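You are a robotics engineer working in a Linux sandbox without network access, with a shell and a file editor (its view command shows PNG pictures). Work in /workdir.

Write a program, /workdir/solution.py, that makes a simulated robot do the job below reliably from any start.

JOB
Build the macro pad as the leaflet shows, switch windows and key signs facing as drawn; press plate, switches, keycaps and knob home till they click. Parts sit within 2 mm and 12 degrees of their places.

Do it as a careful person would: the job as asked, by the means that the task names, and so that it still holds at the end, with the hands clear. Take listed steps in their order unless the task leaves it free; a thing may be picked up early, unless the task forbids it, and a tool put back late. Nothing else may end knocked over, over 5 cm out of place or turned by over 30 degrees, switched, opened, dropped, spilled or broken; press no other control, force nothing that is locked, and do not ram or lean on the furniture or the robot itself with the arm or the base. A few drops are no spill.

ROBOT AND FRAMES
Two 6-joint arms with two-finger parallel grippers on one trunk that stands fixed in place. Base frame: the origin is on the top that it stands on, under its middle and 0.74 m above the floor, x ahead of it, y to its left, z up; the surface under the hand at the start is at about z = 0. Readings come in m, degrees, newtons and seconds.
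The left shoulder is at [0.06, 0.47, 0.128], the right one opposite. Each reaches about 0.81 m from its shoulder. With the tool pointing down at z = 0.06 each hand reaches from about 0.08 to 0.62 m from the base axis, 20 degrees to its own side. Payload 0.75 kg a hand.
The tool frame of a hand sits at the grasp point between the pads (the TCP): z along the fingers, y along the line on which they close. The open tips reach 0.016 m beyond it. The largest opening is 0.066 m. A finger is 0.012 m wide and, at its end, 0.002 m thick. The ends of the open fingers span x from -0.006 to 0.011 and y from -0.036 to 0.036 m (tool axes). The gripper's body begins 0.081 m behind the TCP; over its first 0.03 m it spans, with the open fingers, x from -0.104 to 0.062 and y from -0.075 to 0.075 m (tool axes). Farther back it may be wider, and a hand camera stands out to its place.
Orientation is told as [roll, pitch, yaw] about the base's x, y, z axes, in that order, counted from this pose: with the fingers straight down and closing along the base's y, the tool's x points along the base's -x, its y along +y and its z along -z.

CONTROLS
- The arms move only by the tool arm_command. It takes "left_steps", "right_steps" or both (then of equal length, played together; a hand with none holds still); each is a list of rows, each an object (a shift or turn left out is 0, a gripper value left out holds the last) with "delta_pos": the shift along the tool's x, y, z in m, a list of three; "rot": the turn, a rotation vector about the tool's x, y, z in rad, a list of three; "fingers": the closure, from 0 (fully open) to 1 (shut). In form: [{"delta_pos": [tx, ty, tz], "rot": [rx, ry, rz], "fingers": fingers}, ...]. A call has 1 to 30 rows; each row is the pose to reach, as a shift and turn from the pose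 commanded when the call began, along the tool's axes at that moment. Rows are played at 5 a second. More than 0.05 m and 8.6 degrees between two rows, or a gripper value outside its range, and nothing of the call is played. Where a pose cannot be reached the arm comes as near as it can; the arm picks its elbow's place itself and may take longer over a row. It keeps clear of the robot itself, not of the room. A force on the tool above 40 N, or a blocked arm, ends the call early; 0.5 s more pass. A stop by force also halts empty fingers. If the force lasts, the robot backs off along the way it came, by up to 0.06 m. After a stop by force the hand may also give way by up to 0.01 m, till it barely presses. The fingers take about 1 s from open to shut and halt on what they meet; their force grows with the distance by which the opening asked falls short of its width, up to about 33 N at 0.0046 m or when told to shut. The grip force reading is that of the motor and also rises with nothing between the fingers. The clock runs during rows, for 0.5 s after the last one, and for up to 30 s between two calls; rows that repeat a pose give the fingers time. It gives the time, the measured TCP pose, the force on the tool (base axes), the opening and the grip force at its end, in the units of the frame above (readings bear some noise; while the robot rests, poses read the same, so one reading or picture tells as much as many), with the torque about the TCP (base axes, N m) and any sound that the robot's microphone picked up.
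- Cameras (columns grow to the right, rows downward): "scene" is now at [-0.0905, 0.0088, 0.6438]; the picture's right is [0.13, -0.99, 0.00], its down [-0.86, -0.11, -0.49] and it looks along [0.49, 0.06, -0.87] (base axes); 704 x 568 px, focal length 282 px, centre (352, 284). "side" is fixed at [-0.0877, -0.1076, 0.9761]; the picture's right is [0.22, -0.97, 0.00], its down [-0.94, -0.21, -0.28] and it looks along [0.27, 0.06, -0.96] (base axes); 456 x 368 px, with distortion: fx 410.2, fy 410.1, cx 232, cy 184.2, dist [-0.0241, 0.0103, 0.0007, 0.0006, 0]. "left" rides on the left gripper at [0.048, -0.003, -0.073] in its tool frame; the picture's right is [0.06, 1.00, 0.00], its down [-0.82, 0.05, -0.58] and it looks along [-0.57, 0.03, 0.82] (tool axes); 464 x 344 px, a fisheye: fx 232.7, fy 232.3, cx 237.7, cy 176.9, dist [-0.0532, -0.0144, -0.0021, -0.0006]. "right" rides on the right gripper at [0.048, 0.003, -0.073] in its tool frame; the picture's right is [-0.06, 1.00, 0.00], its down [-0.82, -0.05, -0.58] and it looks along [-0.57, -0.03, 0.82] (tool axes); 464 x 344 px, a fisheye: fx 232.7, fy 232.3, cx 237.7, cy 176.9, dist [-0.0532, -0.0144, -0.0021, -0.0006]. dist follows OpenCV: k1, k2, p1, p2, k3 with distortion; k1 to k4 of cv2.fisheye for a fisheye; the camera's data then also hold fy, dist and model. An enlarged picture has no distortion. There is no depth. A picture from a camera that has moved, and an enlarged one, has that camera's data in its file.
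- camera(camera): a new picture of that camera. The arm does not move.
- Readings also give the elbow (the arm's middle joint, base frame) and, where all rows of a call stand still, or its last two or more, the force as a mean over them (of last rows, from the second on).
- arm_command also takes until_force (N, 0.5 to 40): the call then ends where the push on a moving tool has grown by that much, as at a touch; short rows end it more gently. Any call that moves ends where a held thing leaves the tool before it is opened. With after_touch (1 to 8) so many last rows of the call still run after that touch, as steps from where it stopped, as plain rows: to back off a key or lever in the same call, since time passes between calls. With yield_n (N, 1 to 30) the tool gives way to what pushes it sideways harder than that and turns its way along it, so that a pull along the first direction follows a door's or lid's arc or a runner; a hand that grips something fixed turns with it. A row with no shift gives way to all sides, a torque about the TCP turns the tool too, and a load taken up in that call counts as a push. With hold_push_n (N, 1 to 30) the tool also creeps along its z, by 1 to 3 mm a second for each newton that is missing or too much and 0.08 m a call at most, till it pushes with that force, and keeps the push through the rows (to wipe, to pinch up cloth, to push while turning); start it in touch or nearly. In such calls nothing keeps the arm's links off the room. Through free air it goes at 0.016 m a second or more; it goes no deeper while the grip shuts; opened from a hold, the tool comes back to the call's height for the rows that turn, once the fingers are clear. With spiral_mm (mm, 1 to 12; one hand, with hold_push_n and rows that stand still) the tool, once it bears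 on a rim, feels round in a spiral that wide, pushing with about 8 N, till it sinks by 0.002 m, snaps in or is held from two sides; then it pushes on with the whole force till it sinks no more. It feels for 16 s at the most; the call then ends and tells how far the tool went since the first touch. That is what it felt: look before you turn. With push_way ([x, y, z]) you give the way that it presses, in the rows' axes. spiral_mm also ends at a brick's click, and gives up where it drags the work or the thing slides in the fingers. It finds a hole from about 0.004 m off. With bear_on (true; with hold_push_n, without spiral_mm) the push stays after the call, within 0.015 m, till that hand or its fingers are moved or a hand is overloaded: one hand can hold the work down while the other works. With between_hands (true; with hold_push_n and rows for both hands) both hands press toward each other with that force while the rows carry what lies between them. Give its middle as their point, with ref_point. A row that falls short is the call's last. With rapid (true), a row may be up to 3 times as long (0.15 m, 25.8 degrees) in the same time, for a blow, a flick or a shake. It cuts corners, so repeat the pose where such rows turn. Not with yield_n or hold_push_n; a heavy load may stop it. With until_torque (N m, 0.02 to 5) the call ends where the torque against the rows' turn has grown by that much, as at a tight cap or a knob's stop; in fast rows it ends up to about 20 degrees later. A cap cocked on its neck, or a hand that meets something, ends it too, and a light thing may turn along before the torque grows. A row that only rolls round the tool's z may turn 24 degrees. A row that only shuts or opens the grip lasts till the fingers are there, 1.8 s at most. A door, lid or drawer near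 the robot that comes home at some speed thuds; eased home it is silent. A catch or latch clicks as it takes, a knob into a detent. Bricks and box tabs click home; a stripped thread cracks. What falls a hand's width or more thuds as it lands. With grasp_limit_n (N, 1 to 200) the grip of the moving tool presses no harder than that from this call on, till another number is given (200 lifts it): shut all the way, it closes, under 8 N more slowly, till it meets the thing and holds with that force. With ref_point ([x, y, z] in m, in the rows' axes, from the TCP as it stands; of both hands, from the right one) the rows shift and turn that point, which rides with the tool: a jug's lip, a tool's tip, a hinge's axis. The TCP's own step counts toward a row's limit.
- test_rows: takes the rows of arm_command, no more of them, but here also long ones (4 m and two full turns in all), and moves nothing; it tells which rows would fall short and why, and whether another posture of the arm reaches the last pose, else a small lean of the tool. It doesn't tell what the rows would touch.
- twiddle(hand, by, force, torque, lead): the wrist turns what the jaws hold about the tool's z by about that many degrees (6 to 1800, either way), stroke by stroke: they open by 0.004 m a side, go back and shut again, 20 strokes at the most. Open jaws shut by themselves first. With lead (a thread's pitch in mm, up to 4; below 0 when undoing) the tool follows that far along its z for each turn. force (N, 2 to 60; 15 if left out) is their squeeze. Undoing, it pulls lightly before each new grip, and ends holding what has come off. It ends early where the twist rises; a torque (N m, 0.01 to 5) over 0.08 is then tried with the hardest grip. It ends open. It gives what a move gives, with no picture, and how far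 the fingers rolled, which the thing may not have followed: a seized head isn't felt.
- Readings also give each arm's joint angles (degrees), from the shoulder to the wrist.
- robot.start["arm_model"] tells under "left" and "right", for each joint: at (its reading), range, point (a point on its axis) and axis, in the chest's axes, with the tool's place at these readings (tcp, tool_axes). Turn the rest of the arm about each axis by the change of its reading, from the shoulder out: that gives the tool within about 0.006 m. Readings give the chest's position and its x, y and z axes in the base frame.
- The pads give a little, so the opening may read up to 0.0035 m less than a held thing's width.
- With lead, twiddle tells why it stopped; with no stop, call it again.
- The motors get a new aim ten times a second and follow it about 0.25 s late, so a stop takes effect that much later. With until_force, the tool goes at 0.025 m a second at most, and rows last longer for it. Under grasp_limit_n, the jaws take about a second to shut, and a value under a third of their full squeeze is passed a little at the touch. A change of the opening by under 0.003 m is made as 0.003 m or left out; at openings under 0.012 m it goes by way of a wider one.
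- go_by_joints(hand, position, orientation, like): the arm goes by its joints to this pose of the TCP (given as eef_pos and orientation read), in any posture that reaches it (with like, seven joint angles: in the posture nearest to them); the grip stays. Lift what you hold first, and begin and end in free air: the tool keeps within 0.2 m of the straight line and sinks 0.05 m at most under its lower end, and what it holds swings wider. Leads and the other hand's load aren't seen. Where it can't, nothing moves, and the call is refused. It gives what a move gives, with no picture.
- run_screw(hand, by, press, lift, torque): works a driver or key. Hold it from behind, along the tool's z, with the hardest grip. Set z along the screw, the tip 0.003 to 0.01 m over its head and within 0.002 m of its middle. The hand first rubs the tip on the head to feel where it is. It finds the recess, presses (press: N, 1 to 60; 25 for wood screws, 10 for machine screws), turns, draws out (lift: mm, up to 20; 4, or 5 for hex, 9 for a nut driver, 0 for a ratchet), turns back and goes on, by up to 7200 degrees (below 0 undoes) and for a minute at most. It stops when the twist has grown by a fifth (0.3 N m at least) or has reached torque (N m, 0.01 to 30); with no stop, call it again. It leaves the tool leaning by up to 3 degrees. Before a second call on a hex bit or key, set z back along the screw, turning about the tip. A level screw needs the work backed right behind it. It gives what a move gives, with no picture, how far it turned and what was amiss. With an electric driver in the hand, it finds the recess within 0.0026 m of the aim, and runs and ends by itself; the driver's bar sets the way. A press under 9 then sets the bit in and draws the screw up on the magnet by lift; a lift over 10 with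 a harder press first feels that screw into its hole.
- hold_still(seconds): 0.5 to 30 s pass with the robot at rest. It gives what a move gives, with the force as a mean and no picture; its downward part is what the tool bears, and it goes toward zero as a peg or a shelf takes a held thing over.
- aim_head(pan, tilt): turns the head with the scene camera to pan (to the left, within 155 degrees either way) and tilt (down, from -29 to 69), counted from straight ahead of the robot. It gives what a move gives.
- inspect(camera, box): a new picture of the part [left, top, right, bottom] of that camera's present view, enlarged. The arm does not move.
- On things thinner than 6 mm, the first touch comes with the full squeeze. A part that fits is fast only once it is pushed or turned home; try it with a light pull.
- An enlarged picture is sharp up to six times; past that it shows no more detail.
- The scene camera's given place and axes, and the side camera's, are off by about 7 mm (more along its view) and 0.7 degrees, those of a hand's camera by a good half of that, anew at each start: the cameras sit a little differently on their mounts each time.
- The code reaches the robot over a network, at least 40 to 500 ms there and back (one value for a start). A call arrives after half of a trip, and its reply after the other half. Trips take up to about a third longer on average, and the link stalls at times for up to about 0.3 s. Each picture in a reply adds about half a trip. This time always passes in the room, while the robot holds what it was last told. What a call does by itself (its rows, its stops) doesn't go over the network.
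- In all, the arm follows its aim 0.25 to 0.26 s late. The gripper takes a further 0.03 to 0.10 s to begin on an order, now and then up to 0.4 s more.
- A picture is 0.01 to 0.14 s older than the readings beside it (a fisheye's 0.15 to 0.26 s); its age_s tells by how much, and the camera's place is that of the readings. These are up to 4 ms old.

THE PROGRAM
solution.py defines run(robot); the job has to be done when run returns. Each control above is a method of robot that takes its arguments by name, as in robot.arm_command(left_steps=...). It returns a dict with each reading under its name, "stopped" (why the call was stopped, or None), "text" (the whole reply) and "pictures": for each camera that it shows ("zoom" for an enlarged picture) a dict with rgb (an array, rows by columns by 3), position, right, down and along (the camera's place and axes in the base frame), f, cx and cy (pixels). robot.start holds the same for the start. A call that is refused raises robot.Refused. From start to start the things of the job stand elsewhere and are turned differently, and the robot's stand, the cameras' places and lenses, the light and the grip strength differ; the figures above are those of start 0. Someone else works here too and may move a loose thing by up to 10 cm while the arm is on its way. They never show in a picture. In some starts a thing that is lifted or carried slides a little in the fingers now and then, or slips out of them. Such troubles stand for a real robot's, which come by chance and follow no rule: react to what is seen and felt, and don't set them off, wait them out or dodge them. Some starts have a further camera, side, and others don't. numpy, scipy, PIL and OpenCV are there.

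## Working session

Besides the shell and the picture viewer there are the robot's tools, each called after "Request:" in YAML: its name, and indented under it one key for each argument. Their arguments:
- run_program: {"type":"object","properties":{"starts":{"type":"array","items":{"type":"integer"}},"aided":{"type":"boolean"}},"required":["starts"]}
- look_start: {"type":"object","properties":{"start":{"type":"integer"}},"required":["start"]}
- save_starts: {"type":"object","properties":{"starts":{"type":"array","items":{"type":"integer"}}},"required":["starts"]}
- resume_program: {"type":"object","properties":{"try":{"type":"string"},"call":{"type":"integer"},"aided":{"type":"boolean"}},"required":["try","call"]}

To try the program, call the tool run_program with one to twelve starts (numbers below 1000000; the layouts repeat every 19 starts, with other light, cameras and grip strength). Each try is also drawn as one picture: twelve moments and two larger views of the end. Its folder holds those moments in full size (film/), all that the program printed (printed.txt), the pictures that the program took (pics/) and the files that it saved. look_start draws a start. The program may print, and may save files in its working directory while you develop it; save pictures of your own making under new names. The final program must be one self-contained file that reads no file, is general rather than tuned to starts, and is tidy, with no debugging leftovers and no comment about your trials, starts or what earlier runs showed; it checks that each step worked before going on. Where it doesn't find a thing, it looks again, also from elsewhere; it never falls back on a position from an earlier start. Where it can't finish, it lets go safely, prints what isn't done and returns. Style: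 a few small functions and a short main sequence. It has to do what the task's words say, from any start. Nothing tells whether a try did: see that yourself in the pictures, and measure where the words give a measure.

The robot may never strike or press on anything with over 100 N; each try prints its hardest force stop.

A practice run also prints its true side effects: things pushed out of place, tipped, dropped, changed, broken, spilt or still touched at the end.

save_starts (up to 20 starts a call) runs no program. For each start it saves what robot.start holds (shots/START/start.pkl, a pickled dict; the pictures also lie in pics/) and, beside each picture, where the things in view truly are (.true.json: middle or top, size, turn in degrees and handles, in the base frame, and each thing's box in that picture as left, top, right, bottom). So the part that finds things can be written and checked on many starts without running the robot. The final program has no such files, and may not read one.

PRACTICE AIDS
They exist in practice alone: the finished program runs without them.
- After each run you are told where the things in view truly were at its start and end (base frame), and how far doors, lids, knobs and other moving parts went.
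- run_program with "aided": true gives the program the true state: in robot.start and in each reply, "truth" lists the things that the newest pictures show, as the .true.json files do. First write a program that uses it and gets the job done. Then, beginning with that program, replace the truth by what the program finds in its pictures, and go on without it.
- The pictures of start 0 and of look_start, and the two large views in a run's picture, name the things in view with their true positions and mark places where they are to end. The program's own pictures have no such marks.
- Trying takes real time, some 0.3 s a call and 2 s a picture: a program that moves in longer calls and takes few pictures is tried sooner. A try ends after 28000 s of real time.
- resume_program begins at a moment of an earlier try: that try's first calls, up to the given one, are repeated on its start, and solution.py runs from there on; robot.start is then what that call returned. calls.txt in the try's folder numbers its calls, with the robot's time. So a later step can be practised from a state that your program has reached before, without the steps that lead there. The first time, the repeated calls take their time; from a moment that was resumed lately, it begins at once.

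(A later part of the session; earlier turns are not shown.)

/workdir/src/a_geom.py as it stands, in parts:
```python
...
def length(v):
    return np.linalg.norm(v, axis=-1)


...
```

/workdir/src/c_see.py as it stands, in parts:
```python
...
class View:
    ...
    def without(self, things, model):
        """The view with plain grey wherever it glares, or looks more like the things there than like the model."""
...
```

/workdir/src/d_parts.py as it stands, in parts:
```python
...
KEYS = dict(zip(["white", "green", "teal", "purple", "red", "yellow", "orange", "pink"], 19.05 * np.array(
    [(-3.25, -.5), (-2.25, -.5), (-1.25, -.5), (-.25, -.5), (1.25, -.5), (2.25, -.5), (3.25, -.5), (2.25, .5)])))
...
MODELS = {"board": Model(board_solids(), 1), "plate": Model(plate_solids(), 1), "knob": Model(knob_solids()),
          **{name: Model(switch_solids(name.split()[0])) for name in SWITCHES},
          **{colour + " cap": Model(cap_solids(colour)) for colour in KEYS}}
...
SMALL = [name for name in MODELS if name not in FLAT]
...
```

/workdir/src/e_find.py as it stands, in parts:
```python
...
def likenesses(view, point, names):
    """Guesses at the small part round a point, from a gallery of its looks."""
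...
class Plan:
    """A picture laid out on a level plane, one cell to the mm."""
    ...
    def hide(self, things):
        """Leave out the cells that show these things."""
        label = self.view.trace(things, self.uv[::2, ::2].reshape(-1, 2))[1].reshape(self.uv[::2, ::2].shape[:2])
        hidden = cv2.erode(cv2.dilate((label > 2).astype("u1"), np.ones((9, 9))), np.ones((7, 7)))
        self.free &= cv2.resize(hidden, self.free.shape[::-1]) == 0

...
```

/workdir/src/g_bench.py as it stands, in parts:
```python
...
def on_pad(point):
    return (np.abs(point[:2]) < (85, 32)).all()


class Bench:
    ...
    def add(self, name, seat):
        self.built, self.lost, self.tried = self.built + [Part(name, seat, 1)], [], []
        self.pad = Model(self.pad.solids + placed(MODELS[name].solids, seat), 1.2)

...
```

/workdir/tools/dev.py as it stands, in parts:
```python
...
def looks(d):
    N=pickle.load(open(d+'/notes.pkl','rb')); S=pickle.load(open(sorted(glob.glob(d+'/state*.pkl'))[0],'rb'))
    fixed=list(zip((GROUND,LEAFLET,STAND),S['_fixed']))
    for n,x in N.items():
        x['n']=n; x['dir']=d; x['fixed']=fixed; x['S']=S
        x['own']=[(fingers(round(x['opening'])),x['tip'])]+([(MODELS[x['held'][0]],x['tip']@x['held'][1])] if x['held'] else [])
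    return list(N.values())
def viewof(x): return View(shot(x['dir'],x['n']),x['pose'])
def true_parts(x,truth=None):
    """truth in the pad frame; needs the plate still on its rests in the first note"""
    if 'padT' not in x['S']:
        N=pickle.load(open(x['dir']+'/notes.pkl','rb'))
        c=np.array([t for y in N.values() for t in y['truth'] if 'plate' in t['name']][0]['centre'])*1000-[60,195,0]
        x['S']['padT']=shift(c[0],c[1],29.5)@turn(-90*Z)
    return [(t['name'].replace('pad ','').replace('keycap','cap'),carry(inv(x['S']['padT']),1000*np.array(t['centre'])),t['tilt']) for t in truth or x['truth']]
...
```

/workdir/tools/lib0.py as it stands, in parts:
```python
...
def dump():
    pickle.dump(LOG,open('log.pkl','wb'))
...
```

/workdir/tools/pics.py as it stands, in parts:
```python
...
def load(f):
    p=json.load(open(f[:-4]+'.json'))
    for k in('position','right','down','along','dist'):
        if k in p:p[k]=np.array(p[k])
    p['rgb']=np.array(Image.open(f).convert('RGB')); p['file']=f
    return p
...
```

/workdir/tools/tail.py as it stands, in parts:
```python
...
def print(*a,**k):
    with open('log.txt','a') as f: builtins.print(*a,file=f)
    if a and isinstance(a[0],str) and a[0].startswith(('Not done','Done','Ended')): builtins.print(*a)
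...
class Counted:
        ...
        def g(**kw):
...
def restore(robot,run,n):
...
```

```bash
cd /workdir && for s in 20 23; do echo; echo "#### $s"; awk '/>>> DROP/{f=1} f' runs/049_start$s/log.txt | grep -v "settled\|part off\|miss\| tip \| pad \[" | cut -c1-170 | head -50; done
```

```text
#### 20
>>> DROP 48 10 240
    truth [('red pad switch', [0.28, 0.112, 0.03], -90.0, 0, [0.021, 0.039]), ('red pad switch', [0.434, 0.133, 0.009], -47.0, 0, [0.0, 0.018]), ('red pad switch', [0.307
=== step 3 red switch attempt 0 call 243
    254 seated [ 0.86  0.9   0.55 -0.51  0.45  0.25] off 1.5 0.36 clicks 0
    259 left scan [58. 16.  6.]
    263 left scan [-55.   0.   6.]
    267 left scan [0. 0. 6.]
    271 left scan [55.  0.  6.] red switch 0.37 [58. 18.  8.] t97;
    276 left scan [-84. 146. -20.] red switch 0.57 [-82. 143. -20.] t5;
    276 grip 90 left  lean 5 in part 0
    284 again [-0.42  0.97  1.28 -3.82  2.79  0.24] 0.82 t0
    284 grip 65 left  lean 0 in part 0
    292 again [ 0.67 -0.08  1.04  0.5  -0.12  0.  ] 0.88 t0
    292 grip 55 left  lean 0 in part 0
    300 held [ 0.65  0.45  1.1   6.9  -0.37 -0.64] 0.75 w 14.1
    307 held [-0.48  0.12 -1.35 -0.06  0.26 -0.09] 0.74 w 14.1
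   HEARD 313 heard: snap
    318 seated [-0.12 -0.1  -0.61  0.45  0.73  0.13] off 0.8 0.55 clicks 1
== checkpoint 318 built 4 cpu 152
=== step 4 red switch attempt 0 call 318
    328 right scan [358. 116. -22.] red switch 0.86 [360. 109. -22.] t106;
    328 grip 188 right  lean 40 in part 66
    336 again [0.22 0.17 0.82 0.79 0.65 0.87] 0.68 t105
    336 grip 183 right  lean 33 in part 72
    344 held [-0.34  0.18 -0.45 -0.56 -0.41  0.08] 0.79 w 14.4
    344 set down [ 18.95  79.99  -9.94 -24.29 -24.3   87.63] tilt 31
    365 left scan [18. 80. -9.] red switch 0.74 [17. 84. -9.] t34;
    365 grip 16 left  lean 34 in part 0
    373 again [-0.41  1.22 -0.76  3.67 -1.52  0.11] 0.73 t31
    373 grip 10 left  lean 31 in part 0
    386 held [ 0.66 -0.03 -0.02  0.62 -1.13 -0.43] 0.73 w 14.4
    393 held [-0.12 -0.37 -2.22 -0.1   0.22 -0.03] 0.73 w 14.4
   HEARD 405 heard: snap
    410 seated [-0.08  0.12 -0.1   1.42  0.3  -1.08] off 0.5 0.64 clicks 1
== checkpoint 410 built 5 cpu 172
=== step 5 red switch attempt 0 call 410
survey red cap 0.88 [348.  12.]; yellow cap 0.87 [240. -79.]; orange cap 0.84 [112. -91.]; teal cap 0.83 [ 335. -128.]; purple cap 0.77 [ 144. -167.]; blue switch 0.74 [9
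    429 right scan [ 193. -120.  -24.] green cap 0.82 [ 194. -123.  -24.] t179;
    434 right scan [113.  45. -10.] blue switch 0.47 [ 93.  86. -10.] t2; blue switch 0.41 [114.  42. -10.] t1;
    444 left scan [  34. -133.  -24.] pink cap 0.60 [  34. -132.  -24.] t178;
    450 left scan [-47. -68. -13.] white cap 0.68 [-47. -67. -14.] t2;
    458 right scan [222.  32. -12.] blue switch 0.61 [223.  27. -12.] t118;
    466 left scan [-145.  -48.   -5.]
survey red cap 0.88 [348.  12.]; yellow cap 0.87 [240. -79.]; orange cap 0.84 [112. -90.]; teal cap 0.83 [ 335. -128.]; purple cap 0.77 [ 144. -167.]; blue switch 0.75 [9
    483 right scan [ 193. -120.  -24.] green cap 0.82 [ 194. -124.  -24.] t179;
    488 right scan [113.  45. -10.] blue switch 0.69 [ 95.  86. -10.] t1; blue switch 0.48 [115.  42. -10.] t2;
    496 left scan [  34. -133.  -24.] pink cap 0.59 [  34. -132.  -24.] t178;
    502 left scan [-47. -68. -13.] white cap 0.56 [-47. -68. -14.] t1;
    510 right scan [222.  32. -12.] blue switch 0.81 [224.  27. -12.] t122;
    515 right scan [ 193. -122.  -23.] green cap 0.82 [ 194. -124.  -24.] t180;

#### 23
>>> DROP 25 8 196
    truth [('red pad switch', [0.313, 0.067, 0.036], 96.0, 122, [0.025, 0.048]), ('red pad switch', [0.323, -0.04, 0.018], 109.0, 73, [0.008, 0.028]), ('red pad switch', 
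=== step 3 red switch attempt 0 call 199
    206 seated [ 0.68  0.64  0.5  -0.24  0.65  0.39] off 1.2 0.36 clicks 0
    210 left scan [22. 12.  6.] red switch 0.37 [33. 25.  9.] t114;
    214 left scan [-55.   0.   6.]
    218 left scan [0. 0. 6.] red switch 0.34 [33. 23.  8.] t125;
    222 left scan [55.  0.  6.]
    230 right scan [140.  34. -11.] red switch 0.76 [137.  35. -12.] t72;
    230 grip 149 right  lean 42 in part 30
    236 again [-1.71 -3.29 -0.69 -1.68  0.33 -0.6 ] 0.45 t73
    236 grip 143 right  lean 43 in part 30
    244 held [-0.11 -0.37 -0.22 -0.35 -0.12 -0.03] 0.65 w 14.5
    244 set down [-20.   80.  -11.4   0.   -0.   90. ] tilt 0
   REFUSED 246 go_by_joints it found no way there; nothing moved [0.36 0.11 0.14] [ -6.76  31.86 -98.79]
    263 left scan [-20.  80. -10.] red switch 0.83 [-18.  74.  -9.] t33; knob 0.50 [ 13. 113. -12.] t0;
    263 grip 16 left  lean 33 in part 0
    270 again [-0.68 -0.13 -0.2   0.93  2.17 -0.4 ] 0.62 t31
    270 grip 10 left  lean 31 in part 0
    280 held [ 0.81 -0.43  0.05 -0.63 -0.11 -0.31] 0.85 w 14.5
    287 held [-0.07  0.04 -0.16  0.16 -0.22  0.  ] 0.77 w 14.5
   HEARD 292 heard: snap
    297 seated [-0.06  0.04 -0.09  0.53 -0.08 -0.67] off 0.3 0.74 clicks 1
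== checkpoint 297 built 4 cpu 157
=== step 4 red switch attempt 0 call 297
survey red cap 0.86 [338. -91.]; green cap 0.82 [219. -48.]; teal cap 0.81 [276.   2.]; orange cap 0.81 [ 33. -58.]; purple cap 0.76 [237.   2.]; yellow cap 0.75 [  72. -
    315 left scan [   2. -124.  -24.] pink cap 0.69 [   2. -125.  -24.] t179;
    324 right scan [ 232. -128.  -24.] white cap 0.61 [ 229. -130.  -24.] t178;
    330 right scan [150. 160. -22.] blue switch 0.56 [146. 144. -20.] t31;
    337 right scan [251.  81. -12.] red switch 0.53 [249.  83. -11.] t121;
    337 grip 204 right  lean 37 in part 84
    344 again [  -1.    -12.5    -5.27 -102.31 -123.39  -37.48] 0.16 t29
red switch: it is not where it was seen
=== step 4 red switch attempt 1 call 344
    352 right scan [249.  83. -11.] red switch 0.85 [251.  84. -11.] t121; blue switch 0.63 [226.  78. -12.] t122;
    352 grip 230 right  lean 25 in part 96
    360 again [ 0.98  0.06 -0.28  1.4   0.56  1.46] 0.82 t123
    360 grip 230 right  lean 27 in part 96
    372 held [ 0.29  0.39 -0.73 -0.4  -0.14  0.64] 0.80 w 14.5
    372 set down [ -0.71  80.02 -11.27  56.45 -56.86 -76.84] tilt 73
    393 left scan [ -2.  80. -11.] red switch 0.78 [ -4.  79. -11.] t104;
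    393 grip 183 left  lean 44 in part 60
    401 again [ 0.91 -0.25 -0.45  1.58  0.02  0.09] 0.56 t105
    401 grip 178 left  lean 39 in part 66
    409 held [ 0.04  0.12 -0.68  0.15 -0.67  0.47] 0.72 w 14.5
    409 set down [  0.01  80.21 -11.71   0.03  48.08 173.38] tilt 31
    426 left scan [  0.  81. -11.] red switch 0.79 [  0.  82. -11.] t32;
    426 grip 35 left  lean 32 in part 0
    434 again [-0.22 -0.12  1.71 -0.57 -0.38  0.11] 0.58 t32
    434 grip 30 left  lean 32 in part 0
```

```bash
cd /workdir && for s in 33 35; do echo; echo "#### $s"; awk '/>>> DROP/{f=1} f' runs/049_start$s/log.txt | grep -v "settled\|part off\|miss\| tip \| pad \[" | cut -c1-170 | head -42; done
```

```text
#### 33
>>> DROP 8 4 735
    truth [('blue pad switch', [0.28, 0.027, 0.03], -90.0, 0, [0.021, 0.039]), ('blue pad switch', [0.287, 0.04, 0.037], -106.0, 69, [0.026, 0.047]), ('blue pad switch', 
=== step 7 blue switch attempt 0 call 738
    746 seated [ 0.35  0.5   0.01  0.21 -0.26  0.28] off 0.7 0.38 clicks 0
    751 left scan [8. 8. 6.] blue switch 0.54 [10. -3.  8.] t68;
    751 grip 224 left rough lean 24 in part 45
    756 again [ 0.89  0.53 -1.59 -1.42 -1.68  0.53] 0.40 t67
    756 grip 224 left rough lean 36 in part 80
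    762 again [ 7.2  -2.17 -0.99  0.86  0.39  0.09] 0.27 t67
blue switch: it is not where it was seen
=== step 7 blue switch attempt 1 call 762
    768 seated [ 0.53 -0.68  0.36 -0.08  0.26  0.13] off 1.0 0.39 clicks 0
    772 left scan [-55.   0.   6.]
    776 left scan [0. 0. 6.] blue switch 0.37 [11. -2.  8.] t65;
    780 left scan [55.  0.  6.]
    785 left scan [ 32.  69. -12.] blue switch 0.76 [ 32.  69. -12.] t122;
    785 grip 206 left  lean 33 in part 90
    792 again [ 0.06 -0.06  0.23 -0.49 -0.05 -0.6 ] 0.44 t123
    792 grip 202 left  lean 33 in part 90
    800 held [ 0.05  0.22 -1.01 -0.33  0.14  0.05] 0.73 w 14.3
    800 set down [  20.22   79.78  -10.58  -15.03   36.32 -130.98] tilt 31
    819 left scan [ 21.  79. -10.] blue switch 0.68 [ 28.  73. -12.] t122;
    819 grip 210 right  lean 32 in part 90
    827 again [-1.34 -0.09 -0.34 -0.74  0.03  0.09] 0.69 t123
    827 grip 200 right  lean 33 in part 90
    835 held [ 0.18  0.43 -0.59  0.08 -0.21  0.08] 0.68 w 14.3
    835 set down [ 38.82  78.84 -10.53 -15.06 -36.3  130.9 ] tilt 31
   REFUSED 838 go_by_joints it found no way there; nothing moved [0.36 0.   0.15] [  5.04 -36.76 129.99]
    855 left scan [ 38.  78. -10.] blue switch 0.69 [ 32.  71. -12.] t123;
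    855 grip 214 left  lean 33 in part 90
    861 again [-0.33 -0.56  0.54 -0.23  0.22  0.34] 0.72 t123
    861 grip 211 left  lean 27 in part 96
    869 held [ 0.    0.03 -0.36 -0.48  1.04 -0.38] 0.66 w 14.3
    869 set down [  1.45  80.02 -10.42 -56.74  56.38 -76.2 ] tilt 73
    887 left scan [  3.  80. -10.] blue switch 0.74 [ 12.  82. -12.] t120;
    887 grip 201 right  lean 42 in part 78
    897 again [-0.26 -0.59 -0.3  -3.53  0.46  0.48] 0.32 t124
    897 grip 196 right  lean 40 in part 84
    908 held [-0.25 -0.42 -1.7   0.92  0.27 -0.28] 0.73 w 14.3
    908 set down [ -0.67  79.99 -10.2  -24.28 -24.31  87.66] tilt 31
   REFUSED 911 go_by_joints it found no way there; nothing moved [0.35 0.04 0.15] [ -1.68  37.96 -91.65]
    928 left scan [-1. 80. -9.] blue switch 0.82 [-1. 80. -9.] t34;

#### 35
>>> DROP 49 11 622
    truth [('blue pad switch', [0.28, 0.027, 0.03], -91.0, 0, [0.021, 0.039]), ('blue pad switch', [0.3, 0.008, 0.034], -11.0, 75, [0.021, 0.047]), ('blue pad switch', [0
=== step 7 blue switch attempt 0 call 625
    632 seated [0.58 0.78 0.4  0.03 0.33 0.12] off 1.1 0.42 clicks 0
    636 left scan [51. 11.  6.]
    640 left scan [-55.   0.   6.]
    644 left scan [0. 0. 6.]
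    648 left scan [55.  0.  6.]
    652 left scan [-50.  64. -10.] blue switch 0.67 [-51.  63. -10.] t3;
    652 grip 2 left  lean 3 in part 0
    656 again [-0.34 -0.08  0.82  1.52 -2.26  0.14] 0.78 t0
    656 grip 0 left  lean 0 in part 0
    664 held [-0.04  0.15 -0.25  0.31 -0.52 -0.02] 0.72 w 14.4
    670 held [-0.44 -0.11 -0.33 -0.64  0.89 -0.25] 0.68 w 14.4
   STOP 698 arm_command stopped in row 8 (left hand): it sank and bears again, or is held from two sides
   HEARD 698 heard: snap
    703 seated [-0.15  0.09 -0.06 -0.27 -0.25  0.5 ] off 0.3 0.85 clicks 1
== checkpoint 703 built 8 cpu 220
=== step 8 blue switch attempt 0 call 703
    714 right scan [257.  83. -11.] blue switch 0.63 [258.  84. -12.] t73;
    714 grip 153 right  lean 43 in part 30
    721 again [ 0.08  0.77 -0.02  1.79 -0.15 -0.25] 0.53 t75
    721 grip 148 right  lean 39 in part 36
    729 held [ 0.01  0.57 -0.17 -1.92 -0.29 -0.13] 0.70 w 14.4
    729 set down [  0.   80.  -11.4  -0.   -0.  180. ] tilt 0
    750 left scan [  0.  80. -10.] blue switch 0.68 [  0.  81. -10.] t0;
    750 grip 6 left  lean 0 in part 0
    758 again [-0.1   0.56  1.11  0.01 -0.78 -0.52] 0.96 t0
    758 grip 1 left  lean 0 in part 0
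    767 held [ 0.68  0.11  0.38  0.26  0.81 -0.21] 0.84 w 14.4
    774 held [ 0.37 -0.24 -0.85 -0.07 -0.78 -0.05] 0.83 w 14.4
    808 seated [-0.28 -0.13  0.11  0.11  0.02  1.12] off 0.5 0.82 clicks 0
   HEARD 824 heard: snap
== checkpoint 825 built 9 cpu 240
=== step 9 blue switch attempt 0 call 825
survey orange cap 0.87 [163. -83.]; teal cap 0.85 [ 294. -153.]; yellow cap 0.85 [ 60. -78.]; red cap 0.81 [320. -71.]; purple cap 0.77 [-94. -86.]; green cap 0.71 [  6. 
    845 right scan [ 161. -198.  -24.] white cap 0.57 [ 162. -198.  -24.] t2;
    853 left scan [-34. -90. -14.] pink cap 0.67 [-35. -90. -14.] t1;
    859 left scan [ 35. 149. -22.] knob 0.65 [ 35. 146. -22.] t0;
    866 left scan [ 14. 136. -17.] knob 0.44 [ 34. 145. -22.] t0;
    872 left scan [-146.  -49.   -5.]
    876 left scan [-264.  -98.   -9.]
```

```bash
cd /workdir && cat /tmp/p3.py; echo ------; cat /tmp/v2.py; echo -----; cat tools/dev.py; echo ----; cat /tmp/f5.py; echo ----; cat tools/mont.py tools/ed.py
```

```text
import sys; sys.argv=sys.argv[:1]
exec(open('/tmp/f5.py').read())
B=restore(R,'047_start88',1528); L={x['n']:x for x in looks('/workdir/runs/047_start88')}
for n,pt in ((1603,(39,13,12)),(1612,(-55,0,6)),(1616,(0,0,6)),(1624,(55,0,6)),(1789,(0,0,6)),(1811,(70,0,6)),(2478,(0,0,6)),(2500,(70,0,6))):
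    x=L[n]; t0=time.time(); v=viewof(x).without(B.ground+x['own'],MODELS['pink cap']); pt=np.array(pt,float)
    plan=Plan(v,*np.add.outer(pt[:2],(-60,60)),pt[2]); plan.hide(x['own']); B.loose=[]
    f=B.scan_small(plan,'pink cap',pt,None,x['own'])
    print(n,*('%s %.2f %s t%.0f;' % (p.name, p.score, p.middle.round(), angle(p.pose[:3, 2], Z)) for p in f),'%.0fs'%(time.time()-t0))
    for p in f:
        g=B.choose_grip(p,STEPS[17][1]); print('    grip',g.cost,g.rough,g.arm and leaning(p.pose@g.pose))
------
import sys,glob,cv2
sys.path.insert(0,'/workdir/tools')
from mont import mont
ims=[];names=[]
for a in sys.argv[3:]:
    r,s,*ns=a.split(':')
    for n in ns:
        for f in sorted(glob.glob('/workdir/runs/%03d_start%s/v%04d*.jpg'%(int(r),s,int(n)))): ims.append(cv2.resize(cv2.imread(f)[...,::-1],(464,464))); names.append(' '*30+s)
mont(ims,n=int(sys.argv[1]),scale=float(sys.argv[2]),names=names)
-----
import sys,pickle,time,glob; sys.path.insert(0,'/workdir/tools')
for f in sorted(glob.glob('/workdir/src/*.py')): exec(compile(open(f).read(),f,'exec'))
from pics import pic, load, mont
from PIL import Image
np.set_printoptions(precision=2,suppress=True,linewidth=170)
def draw(view,model,T,others=(),s=2,crop=230,more=()):
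    im=cv2.resize((255*np.clip(view.soft@np.linalg.inv(OPPONENT),0,1)**1.4).astype('u1'),None,fx=s,fy=s,interpolation=cv2.INTER_CUBIC)
    for m,t,col in [*[(m,t,(255,0,255)) for m,t in more],(model,T,(0,255,0))]:
        Q,n,c=view.outline(m,t,[o for o in others if o[0] is not m]); uv=view.pixels(carry(t,Q))
        for u in uv:
            u=np.round((u+.5)*s-.5).astype(int); im[max(u[1],0):u[1]+2,max(u[0],0):u[0]+2]=col
    if crop:
        c=np.clip((view.pixels(carry(T,model.middle))*s).astype(int),0,(view.size*s).astype(int)); r=crop
        im=cv2.copyMakeBorder(im,r,r,r,r,0)[c[1]:c[1]+2*r,c[0]:c[0]+2*r]
    return im
def tune(build,par,data,free,deltas=(.3,.15,.07),**kw):
    """data: list of [view,key,T,others]"""
    def score(p,keep=False):
        tot=0; Ms={}
        for i,d in enumerate(data):
            if d[1] not in Ms: Ms[d[1]]=build(d[1],p)
            T,q=d[0].fit(Ms[d[1]],d[2],d[3] if len(d)>3 else (),reaches=(.5,),**kw); tot+=q
            if keep:d[2]=T
        return tot/len(data)
    for dl in deltas:
        score(par,True); best=score(par)
        for k in free:
            for s in(1,-1):
                moved=False
                for _ in range(5):
                    p=dict(par); p[k]=round(p[k]+s*dl,2); q=score(p)
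                    if q>best+1e-4: best=q; par.update(p); moved=True
                    else: break
                if moved: break
        print(dl,round(best,3),{k:par[k] for k in free},flush=True)
    score(par,True)
from sv import survey as _sv
def bench(n):
    """mosaic view in the pad frame, truth in the pad frame, log"""
    p,t,L=_sv(n); v=View(p,inv(pickle.load(open('/workdir/tools/J.pkl','rb'))[n]))
    c=np.array([x for x in t if 'plate' in x['name']][0]['centre'])*1000-[60,195,0]
    pad=shift(c[0],c[1],29.5)@turn(-90*Z)
    for x in t: x['p']=carry(inv(pad),1000*np.array(x['centre']))
    return v,t,L,pad
@lru_cache(None)
def _shots(d):
    calls=[int(l.split()[0]) for l in open(d+'/calls.txt') if l.split()[3] in('inspect','camera')]
    fs=sorted((f for f in glob.glob(d+'/pics/*.png') if not f.split('/')[-1].startswith('000_')),key=lambda f:int(f.split('/')[-1].split('_')[0]))
    return dict(zip(calls[::-1],fs[::-1]))
def shot(d,n): return load(_shots(d)[n])
def looks(d):
    N=pickle.load(open(d+'/notes.pkl','rb')); S=pickle.load(open(sorted(glob.glob(d+'/state*.pkl'))[0],'rb'))
    fixed=list(zip((GROUND,LEAFLET,STAND),S['_fixed']))
    for n,x in N.items():
        x['n']=n; x['dir']=d; x['fixed']=fixed; x['S']=S
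        x['own']=[(fingers(round(x['opening'])),x['tip'])]+([(MODELS[x['held'][0]],x['tip']@x['held'][1])] if x['held'] else [])
    return list(N.values())
def viewof(x): return View(shot(x['dir'],x['n']),x['pose'])
def true_parts(x,truth=None):
    """truth in the pad frame; needs the plate still on its rests in the first note"""
    if 'padT' not in x['S']:
        N=pickle.load(open(x['dir']+'/notes.pkl','rb'))
        c=np.array([t for y in N.values() for t in y['truth'] if 'plate' in t['name']][0]['centre'])*1000-[60,195,0]
        x['S']['padT']=shift(c[0],c[1],29.5)@turn(-90*Z)
    return [(t['name'].replace('pad ','').replace('keycap','cap'),carry(inv(x['S']['padT']),1000*np.array(t['centre'])),t['tilt']) for t in truth or x['truth']]
def crop(v,p,mm=20,size=160):
    im=(255*np.clip(v.soft@np.linalg.inv(OPPONENT),0,1)**1.6).astype('u1'); r=int(mm*v.f/v.depth(p)); c=v.pixels(p).astype(int).clip(0,v.size)
    return cv2.resize(cv2.copyMakeBorder(im,r,r,r,r,0)[c[1]:c[1]+2*r,c[0]:c[0]+2*r],(size,size),interpolation=cv2.INTER_CUBIC)
def mosaic(d,first=None):
    S=_shots(d); ns=sorted(S); ns=[n for n in ns if n>=(first or 0)][:6]; tiles=[load(S[n]) for n in ns]
    centres = np.array([(tile["cx"], tile["cy"]) for tile in tiles]); offsets = centres.max(0) - centres
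    rgb = np.zeros((*(offsets.max(0)[::-1] + tiles[0]["rgb"].shape[:2]).astype(int), 3), "u1")
    for tile, offset in zip(tiles, offsets):
        cv2.warpAffine(tile["rgb"], np.c_[np.eye(2), offset], rgb.shape[1::-1], rgb, borderMode=cv2.BORDER_TRANSPARENT)
    return dict(tiles[0], rgb=rgb)
----
exec(open('/workdir/tools/dev.py').read())
exec(open('/workdir/tools/tail.py').read().split('def finale')[0].replace("def print(","def _p(").replace('def draw(','def _d('))
class R: start=None; Refused=Exception
def redo(run,state,n,name,pt,expected=None):
    B=restore(R,run,state); x={x['n']:x for x in looks('/workdir/runs/'+run)}[n]; v=viewof(x); pt=np.array(pt,float)
    plan=Plan(v,*np.add.outer(pt[:2],(-60,60)),pt[2]); plan.hide(x['own'])
    f=B.scan_small(plan,name,pt,expected,x['own']); B.loose+=f
    print(run,n,*('%s %.2f %s t%.0f;' % (p.name, p.score, p.middle.round(), angle(p.pose[:3, 2], Z)) for p in f),flush=True)
    return B,f,x,v
if len(sys.argv)>1:
  for n,pt in ((1341,(53,134,-12)),(1361,(53,139,-18)),(1385,(48,137,-12)),(1403,(51,141,-12)),(1422,(50,140,-12))): B,f,x,v=redo('043_start56',1305,n,'knob',pt)
  for n in (1347,1368,1394,1413,1429,1435):
    x={x['n']:x for x in looks('/workdir/runs/043_start56')}[n]; p=recognise(viewof(x),np.array([51,141,-17.]),['knob'],B.ground,x['own']); print(n,p.middle,p.score)
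  redo('043_start59',359,371,'red switch',(177,134,-12))
  for n,pt in ((1107,(232,-127,-20)),(1492,(231,-132,-24))): redo('043_start61',1088,n,'white cap',pt)
  B,f,x,v=redo('043_start63',727,747,'white cap',(240,-176,-20))
  for n in (748,784,787): redo('043_start49',711,n,'green cap',(53,-48,-14))
----
import sys,pickle,numpy as np,cv2
from PIL import Image
def mont(ims,out='/tmp/a.png',n=3,names=None,scale=1):
    h=max(i.shape[0] for i in ims); w=max(i.shape[1] for i in ims)
    M=np.zeros((h*((len(ims)+n-1)//n),w*n,3),'u1')
    for i,im in enumerate(ims):
        im=np.ascontiguousarray(im).copy()
        if im.ndim==2: im=np.dstack([im]*3)
        if names: cv2.putText(im,str(names[i]),(3,14),0,0.5,(255,255,0),1)
        M[i//n*h:i//n*h+im.shape[0],i%n*w:i%n*w+im.shape[1]]=im
    if scale!=1: M=cv2.resize(M,None,fx=scale,fy=scale,interpolation=cv2.INTER_AREA if scale<1 else cv2.INTER_CUBIC)
    Image.fromarray(M).save(out)
if __name__=='__main__':
    L=pickle.load(open(sys.argv[1]+'/log.pkl','rb'))
    sel=eval('np.r_['+sys.argv[2]+']') if len(sys.argv)>2 else range(len(L))
    L=[L[i] for i in sel]
    mont([l['pic']['rgb'] for l in L],names=[f"{i} {l['name']}" for i,l in zip(sel,L)],n=int(sys.argv[3]) if len(sys.argv)>3 else 3,scale=float(sys.argv[4]) if len(sys.argv)>4 else 1)
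def sub(f,a,b):
    f='/workdir/src/'+f.removesuffix('.py')+'.py'; s=open(f).read(); assert s.count(a)==1,(f,s.count(a),a); open(f,'w').write(s.replace(a,b))
def between(f,a,b,new):
    """replace from the start of a up to (not including) b; b None = to the end"""
    f='/workdir/src/'+f.removesuffix('.py')+'.py'; s=open(f).read(); assert s.count(a)==1,(f,s.count(a),a); i=s.index(a); j=len(s) if b is None else s.index(b,i+len(a)); open(f,'w').write(s[:i]+new+s[j:])
```

```bash
cd /workdir && python3 /tmp/v2.py 3 0.7 049:20:259 049:20:271 049:23:210 049:23:218 049:35:636 049:35:648; python3 -c "
from PIL import Image; print(Image.open('/tmp/a.png').size)"
```

```text
(974, 650)
```

View /tmp/a.png

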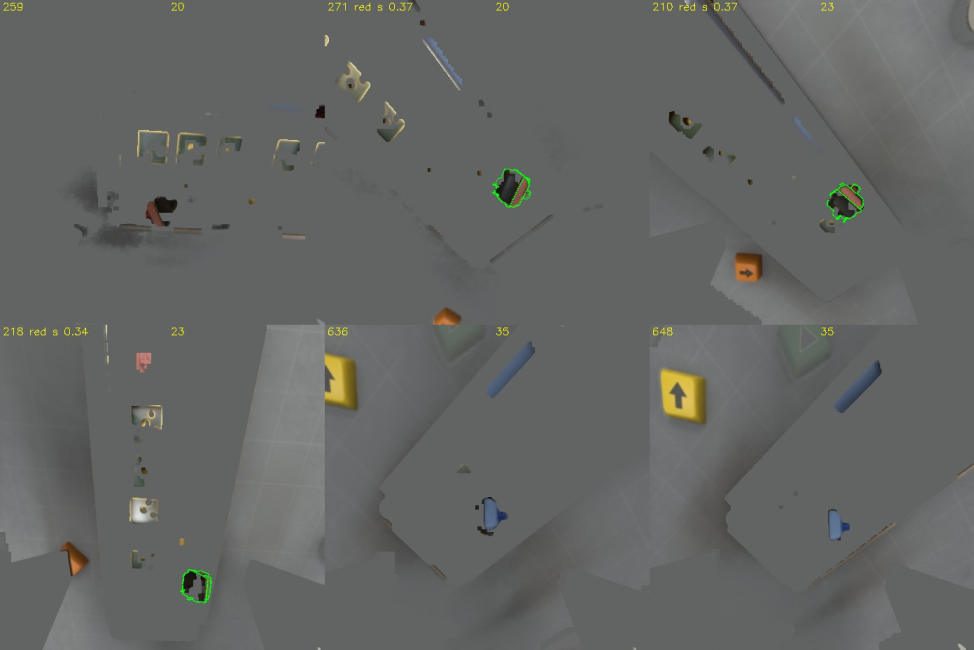

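```bash
cd /workdir && cat > /tmp/d1.py <<'E'
import sys; A=sys.argv[1:]; sys.argv=sys.argv[:1]
exec(open('/tmp/f5.py').read())
D=[]
for d in sorted(glob.glob('/workdir/runs/049_*'))+['/workdir/runs/048_start47']:
    run=d.split('/')[-1]; L={x['n']:x for x in looks(d)}; name=None; state=None
    for l in open(d+'/log.txt'):
        if l.startswith('== checkpoint'): state=int(l.split()[2])
        if l.startswith('=== step'): name=' '.join(l.split('attempt')[0].split()[3:])
        m=re.match(r'\s+(\d+) (left|right) scan \[([^\]]*)\](.*)',l)
        if m and name in SMALL:
            pt=np.array(m[3].split(),float); n=int(m[1])
            if on_pad(pt):
                x=L[n]; T=[(p,t) for nm,p,t in true_parts(x) if nm==name and (np.abs(p[:2])<(100,45)).all() and (t>3 or min(length(p[:2]-k) for k in KEYS.values())>2.5)]
                D.append(dict(run=run,state=state,n=n,name=name,pt=pt,truth=T,old=m[4].strip()))
                print(run[4:],n,name,pt,[(p.round(),t) for p,t in T],'|',m[4].strip()[:70])
pickle.dump(D,open('/tmp/onpad.pkl','wb')); print(len(D))
E
python3 /tmp/d1.py 2>&1 | sed 's/array//g; s/start//' | cut -c1-150
```

```text
20 259 red switch [58. 16.  6.] [(([55., 17.,  6.]), 105)] | 
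20 263 red switch [-55.   0.   6.] [(([55., 17.,  6.]), 105)] | 
20 267 red switch [0. 0. 6.] [(([55., 17.,  6.]), 105)] | 
20 271 red switch [55.  0.  6.] [(([55., 17.,  6.]), 105)] | red switch 0.37 [58. 18.  8.] t97;
20 642 red switch [0. 0. 6.] [(([55., 17.,  6.]), 105)] | 
20 646 red switch [-70.   0.   6.] [(([55., 17.,  6.]), 105)] | 
20 662 red switch [70.  0.  6.] [(([55., 17.,  6.]), 105)] | 
23 210 red switch [22. 12.  6.] [(([33., 23.,  6.]), 122)] | red switch 0.37 [33. 25.  9.] t114;
23 214 red switch [-55.   0.   6.] [(([33., 23.,  6.]), 122)] | 
23 218 red switch [0. 0. 6.] [(([33., 23.,  6.]), 122)] | red switch 0.34 [33. 23.  8.] t125;
23 222 red switch [55.  0.  6.] [(([33., 23.,  6.]), 122)] | 
23 676 red switch [0. 0. 6.] [(([32., 23.,  6.]), 122)] | 
23 680 red switch [-70.   0.   6.] [(([32., 23.,  6.]), 122)] | 
23 696 red switch [70.  0.  6.] [(([32., 23.,  6.]), 122)] | 
26 565 blue switch [35.  5.  6.] [(([19., 17.,  8.]), 24)] | blue switch 0.45 [20. 17.  9.] t23;
26 932 green cap [48.  6. 12.] [(([62.,  8.,  8.]), 106)] | green cap 0.72 [63.  8.  8.] t105;
26 962 green cap [-55.   0.   6.] [] | 
26 966 green cap [0. 0. 6.] [] | 
26 970 green cap [55.  0.  6.] [] | 
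26 1128 purple cap [38.  7. 12.] [(([26.,  5., 10.]), 111)] | purple cap 0.40 [27.  6.  9.] t110;
26 1143 purple cap [-55.   0.   6.] [(([26.,  5., 10.]), 111)] | 
26 1147 purple cap [0. 0. 6.] [(([26.,  5., 10.]), 111)] | purple cap 0.56 [27.  6. 10.] t111;
26 1188 purple cap [55.  0.  6.] [] | 
26 1432 yellow cap [25. 14.  6.] [(([18., 21.,  6.]), 4)] | 
26 1436 yellow cap [-55.   0.   6.] [(([18., 21.,  6.]), 4)] | 
26 1440 yellow cap [0. 0. 6.] [(([18., 21.,  6.]), 4)] | yellow cap 0.41 [19. 22.  7.] t7;
26 1469 yellow cap [55.  0.  6.] [] | 
26 1718 pink cap [ 1. 22.  6.] [] | pink cap 0.74 [-10.  16.   6.] t2;
26 1762 pink cap [-55.   0.   6.] [] | 
26 1766 pink cap [0. 0. 6.] [] | 
26 1770 pink cap [55.  0.  6.] [] | 
26 1882 knob [-51.   6.   6.] [] | knob 0.35 [-52.  11.   8.] t0;
26 1886 knob [-55.   0.   6.] [] | knob 0.47 [-51.  11.   8.] t0;
29 614 blue switch [ 6. 15.  6.] [] | 
29 618 blue switch [-55.   0.   6.] [] | 
29 622 blue switch [0. 0. 6.] [] | 
29 626 blue switch [55.  0.  6.] [] | 
29 1032 green cap [33. -5.  6.] [] | green cap 0.69 [ 43. -10.  16.] t2;
29 1210 purple cap [2. 3. 6.] [(([2., 3., 8.]), 106)] | purple cap 0.47 [1. 3. 8.] t101;
29 1239 purple cap [-55.   0.   6.] [] | 
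29 1243 purple cap [0. 0. 6.] [] | 
29 1247 purple cap [55.  0.  6.] [] | 
29 1398 yellow cap [-35.  19.   6.] [(([-37.,  10.,   4.]), 0)] | 
29 1402 yellow cap [-55.   0.   6.] [(([-37.,  10.,   4.]), 0)] | yellow cap 0.39 [-38.  11.   6.] t2;
29 1406 yellow cap [0. 0. 6.] [(([-37.,  10.,   4.]), 0)] | yellow cap 0.57 [-36.  11.   6.] t5;
29 1421 yellow cap [55.  0.  6.] [(([-37.,  10.,   4.]), 0)] | 
29 1425 yellow cap [-36.  11.   6.] [(([-37.,  10.,   4.]), 0)] | yellow cap 0.84 [-37.  10.   6.] t2;
29 1556 orange cap [ 62. -10.  16.] [] | orange cap 0.34 [92. -9. -5.] t79;
29 1779 orange cap [0. 0. 6.] [] | 
29 1783 orange cap [-70.   0.   6.] [] | 
29 1799 orange cap [70.  0.  6.] [] | orange cap 0.46 [ 93. -11.  -9.] t136;
31 293 red switch [30. 10.  6.] [] | red switch 0.64 [ 53.  50. -12.] t105; red switch 0.34 [ 14.  49. -11.
31 327 red switch [-55.   0.   6.] [] | 
31 331 red switch [0. 0. 6.] [] | 
31 340 red switch [55.  0.  6.] [] | 
31 955 white cap [25.  7.  6.] [(([24.,  8.,  8.]), 21)] | white cap 0.37 [24.  9.  9.] t20;
31 959 white cap [-55.   0.   6.] [(([24.,  8.,  8.]), 21)] | 
31 963 white cap [0. 0. 6.] [(([24.,  8.,  8.]), 21)] | white cap 0.54 [25.  9.  8.] t20;
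31 1079 teal cap [8. 9. 6.] [] | teal cap 0.70 [  3.  50. -13.] t175;
31 1108 teal cap [-55.   0.   6.] [] | 
31 1112 teal cap [0. 0. 6.] [] | 
31 1121 teal cap [55.  0.  6.] [] | 
31 1322 red cap [42.  7. 12.] [] | 
31 1331 red cap [-55.   0.   6.] [] | 
31 1335 red cap [0. 0. 6.] [] | 
31 1343 red cap [55.  0.  6.] [] | 
31 1550 red cap [0. 0. 6.] [] | 
31 1554 red cap [-70.   0.   6.] [] | 
31 1572 red cap [70.  0.  6.] [] | red cap 0.62 [44.  9. 16.] t5;
31 1728 orange cap [51. -3. 15.] [] | 
31 1736 orange cap [-55.   0.   6.] [] | 
31 1740 orange cap [0. 0. 6.] [] | 
31 1748 orange cap [55.  0.  6.] [] | 
31 1960 knob [-5.  2.  6.] [] | 
31 1964 knob [-55.   0.   6.] [] | 
31 1968 knob [0. 0. 6.] [] | knob 0.46 [-16.  11.   8.] t0;
33 751 blue switch [8. 8. 6.] [(([10., -3.,  8.]), 69)] | blue switch 0.54 [10. -3.  8.] t68;
33 772 blue switch [-55.   0.   6.] [(([10., -3.,  8.]), 69)] | 
33 776 blue switch [0. 0. 6.] [(([10., -3.,  8.]), 69)] | blue switch 0.37 [11. -2.  8.] t65;
33 780 blue switch [55.  0.  6.] [(([10., -3.,  8.]), 69)] | 
33 1376 blue switch [0. 0. 6.] [(([10., -3.,  8.]), 69)] | blue switch 0.52 [10. -3.  8.] t69;
35 636 blue switch [51. 11.  6.] [(([42., 10.,  4.]), 75)] | 
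35 640 blue switch [-55.   0.   6.] [(([42., 10.,  4.]), 75)] | 
35 644 blue switch [0. 0. 6.] [(([42., 10.,  4.]), 75)] | 
35 648 blue switch [55.  0.  6.] [(([42., 10.,  4.]), 75)] | 
35 1070 blue switch [0. 0. 6.] [(([44., 10.,  4.]), 64)] | 
35 1074 blue switch [-70.   0.   6.] [(([44., 10.,  4.]), 64)] | 
35 1090 blue switch [70.  0.  6.] [(([44., 10.,  4.]), 64)] | 
88 298 red switch [-22.  13.   6.] [(([-23.,  11.,   8.]), 0)] | red switch 0.68 [-24.  11.   9.] t3;
88 1313 white cap [24.  5.  6.] [(([23.,  9.,  4.]), 0)] | white cap 0.63 [24.  9.  6.] t2; white cap 0.36 [25.  9.  6.] t2;
88 1341 white cap [-55.   0.   6.] [] | 
88 1345 white cap [0. 0. 6.] [] | 
88 1354 white cap [55.  0.  6.] [] | 
88 1503 teal cap [55.  4.  6.] [(([81.,  5.,  8.]), 106)] | teal cap 0.55 [81.  6. 10.] t104;
88 1536 teal cap [-55.   0.   6.] [] | 
88 1540 teal cap [0. 0. 6.] [] | 
88 1549 teal cap [55.  0.  6.] [] | 
88 1738 red cap [36. -1.  6.] [(([22.,  8.,  8.]), 106)] | red cap 0.57 [22.  8.  9.] t103;
88 1772 red cap [-55.   0.   6.] [] | 
88 1776 red cap [0. 0. 6.] [] | 
88 1785 red cap [55.  0.  6.] [] | 
88 2028 orange cap [-1. 10.  6.] [] | orange cap 0.70 [-13.  16.   6.] t1;
88 2172 knob [-13.  13.   6.] [] | knob 0.43 [-8. 18.  8.] t180;
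47 245 red switch [31.  2.  6.] [(([23., -9.,  4.]), 87)] | red switch 0.51 [24. -9.  6.] t84;
47 270 red switch [-55.   0.   6.] [] | 
47 274 red switch [0. 0. 6.] [] | 
47 278 red switch [55.  0.  6.] [] | 
107
```

```bash
cd /workdir && cat > /tmp/d2.py <<'E'
import sys; A=sys.argv[1:]; sys.argv=sys.argv[:1]
exec(open('/tmp/f5.py').read())
cv2.setNumThreads(1)
D=pickle.load(open('/tmp/onpad.pkl','rb'))
extra={('26','pink cap'):([-10,16,6],0,1720),('29','green cap'):([43,-10,16],0,1040),('31','red cap'):([44,9,16],0,1580),('88','orange cap'):([-13,16,6],0,2030)}
out=[]; LL={}
for i,d in enumerate(D):
    if i%2!=int(A[0]) or d['name']=='knob': continue
    e=extra.get((d['run'].split('start')[1],d['name']))
    if e and d['n']<e[2]: d['truth']=[(np.array(e[0],float),e[1])]
    if d['run'] not in LL: LL[d['run']]={x['n']:x for x in looks('/workdir/runs/'+d['run'])}
    B=restore(R,d['run'],d['state']); x=LL[d['run']][d['n']]; raw=viewof(x); name=d['name']; pt=d['pt']; t0=time.time()
    v=raw.without(B.ground+x['own'],MODELS[name]); C=[]
    plan=Plan(v,*np.add.outer(pt[:2],(-60,60)),pt[2]); plan.hide(x['own']); plan.hide(B.fixed)
    levels = (128 + 120 * (plan.colour - [1, 0, 0])).clip(0, 255).astype("u1")
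    odd = np.minimum(length(cv2.absdiff(levels, cv2.medianBlur(levels, 45))) / 12, 1)
    lines = np.maximum(*(cv2.morphologyEx(odd, cv2.MORPH_OPEN, np.ones(k)) for k in ((1, 61), (61, 1))))
    odd = cv2.morphologyEx(odd - lines, cv2.MORPH_OPEN, np.ones((3, 3))).astype("f4")
    pts=[pt]; free=plan.free.copy()
    for k in range(6):
        spots=cv2.GaussianBlur(odd*free,(0,0),5)
        if spots.max()<.1: break
        pts.append(plan.points.reshape(-1,3)[spots.argmax()]); free&=length(plan.points-pts[-1])>10
    for k,p in enumerate(pts):
        for tag,w in (('b',v),('r',raw)):
            distinct=[]
            for guess in sorted(likenesses(w, p, [name]), key=lambda part: -part.score):
                if len(distinct) < 5 and not any((other.pose * guess.pose)[:3, :3].sum(0).min() > .96 for other in distinct): distinct.append(guess)
            C+=[(tag,k,j,g.pose) for j,g in enumerate(distinct)]
    d['cands']=C; d['pts']=pts; out.append(d)
    print(d['run'],d['n'],name,len(pts),[(min(range(len(pts)),key=lambda k:length(pts[k][:2]-t[0][:2])),round(min(length(p[:2]-t[0][:2]) for p in pts))) for t in d['truth']],'%.0fs'%(time.time()-t0),flush=True)
pickle.dump(out,open(f'/tmp/cands{A[0]}.pkl','wb'))
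E
export OMP_NUM_THREADS=1 OPENBLAS_NUM_THREADS=1; (python3 /tmp/d2.py 0 > /tmp/o0.txt 2>&1 &  python3 /tmp/d2.py 1 > /tmp/o1.txt 2>&1; wait); cat /tmp/o0.txt /tmp/o1.txt | grep -v "\[\] " | sort | sed 's/049_start//' | paste - - | column -t -s$'\t' | cut -c1-140
```

```text
bash: column: command not found
```

```bash
cd /workdir && cat /tmp/o0.txt /tmp/o1.txt | grep -v "\[\] " | sort | sed 's/049_start//' | paste - - | cut -c1-140
```

```text
048_start47 245 red switch 7 [(1, 0)] 1s	20 259 red switch 7 [(3, 1)] 1s
20 263 red switch 6 [(4, 89)] 1s	20 267 red switch 7 [(2, 4)] 1s
20 271 red switch 7 [(1, 4)] 1s	20 642 red switch 7 [(1, 4)] 1s
20 646 red switch 5 [(1, 74)] 1s	20 662 red switch 7 [(2, 2)] 1s
23 210 red switch 7 [(2, 2)] 1s	23 214 red switch 7 [(3, 52)] 1s
23 218 red switch 7 [(4, 4)] 1s	23 222 red switch 7 [(0, 32)] 1s
23 676 red switch 7 [(2, 2)] 1s	23 680 red switch 7 [(1, 57)] 1s
23 696 red switch 7 [(6, 13)] 1s	26 1128 purple cap 7 [(3, 5)] 1s
26 1143 purple cap 7 [(4, 59)] 1s	26 1147 purple cap 7 [(1, 2)] 1s
26 1432 yellow cap 7 [(5, 5)] 1s	26 1436 yellow cap 5 [(4, 55)] 1s
26 1440 yellow cap 7 [(2, 5)] 1s	26 1718 pink cap 6 [(1, 1)] 1s
26 565 blue switch 7 [(1, 2)] 1s	26 932 green cap 7 [(1, 1)] 1s
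29 1032 green cap 5 [(1, 1)] 1s	29 1210 purple cap 3 [(0, 0)] 0s
29 1398 yellow cap 2 [(1, 1)] 0s	29 1402 yellow cap 2 [(1, 1)] 0s
29 1406 yellow cap 5 [(1, 1)] 1s	29 1421 yellow cap 3 [(2, 64)] 0s
29 1425 yellow cap 3 [(0, 1)] 0s	31 1322 red cap 7 [(1, 2)] 1s
31 1331 red cap 5 [(0, 99)] 1s	31 1335 red cap 7 [(5, 6)] 1s
31 1343 red cap 7 [(1, 3)] 1s	31 1550 red cap 6 [(1, 2)] 1s
31 1554 red cap 5 [(3, 71)] 1s	31 1572 red cap 7 [(1, 5)] 1s
31 955 white cap 5 [(1, 1)] 1s	31 959 white cap 3 [(0, 79)] 1s
31 963 white cap 7 [(2, 3)] 1s	33 1376 blue switch 7 [(1, 0)] 1s
33 751 blue switch 7 [(1, 1)] 1s	33 772 blue switch 7 [(2, 6)] 1s
33 776 blue switch 7 [(1, 2)] 1s	33 780 blue switch 7 [(1, 2)] 1s
35 1070 blue switch 7 [(1, 1)] 1s	35 1074 blue switch 7 [(2, 106)] 1s
35 1090 blue switch 7 [(1, 4)] 1s	35 636 blue switch 7 [(2, 1)] 1s
35 640 blue switch 7 [(4, 65)] 1s	35 644 blue switch 7 [(2, 0)] 1s
35 648 blue switch 7 [(2, 1)] 1s	88 1313 white cap 7 [(1, 2)] 1s
88 1503 teal cap 7 [(4, 6)] 1s	88 1738 red cap 7 [(1, 1)] 1s
88 2028 orange cap 6 [(1, 1)] 1s	88 298 red switch 7 [(1, 1)] 1s
```

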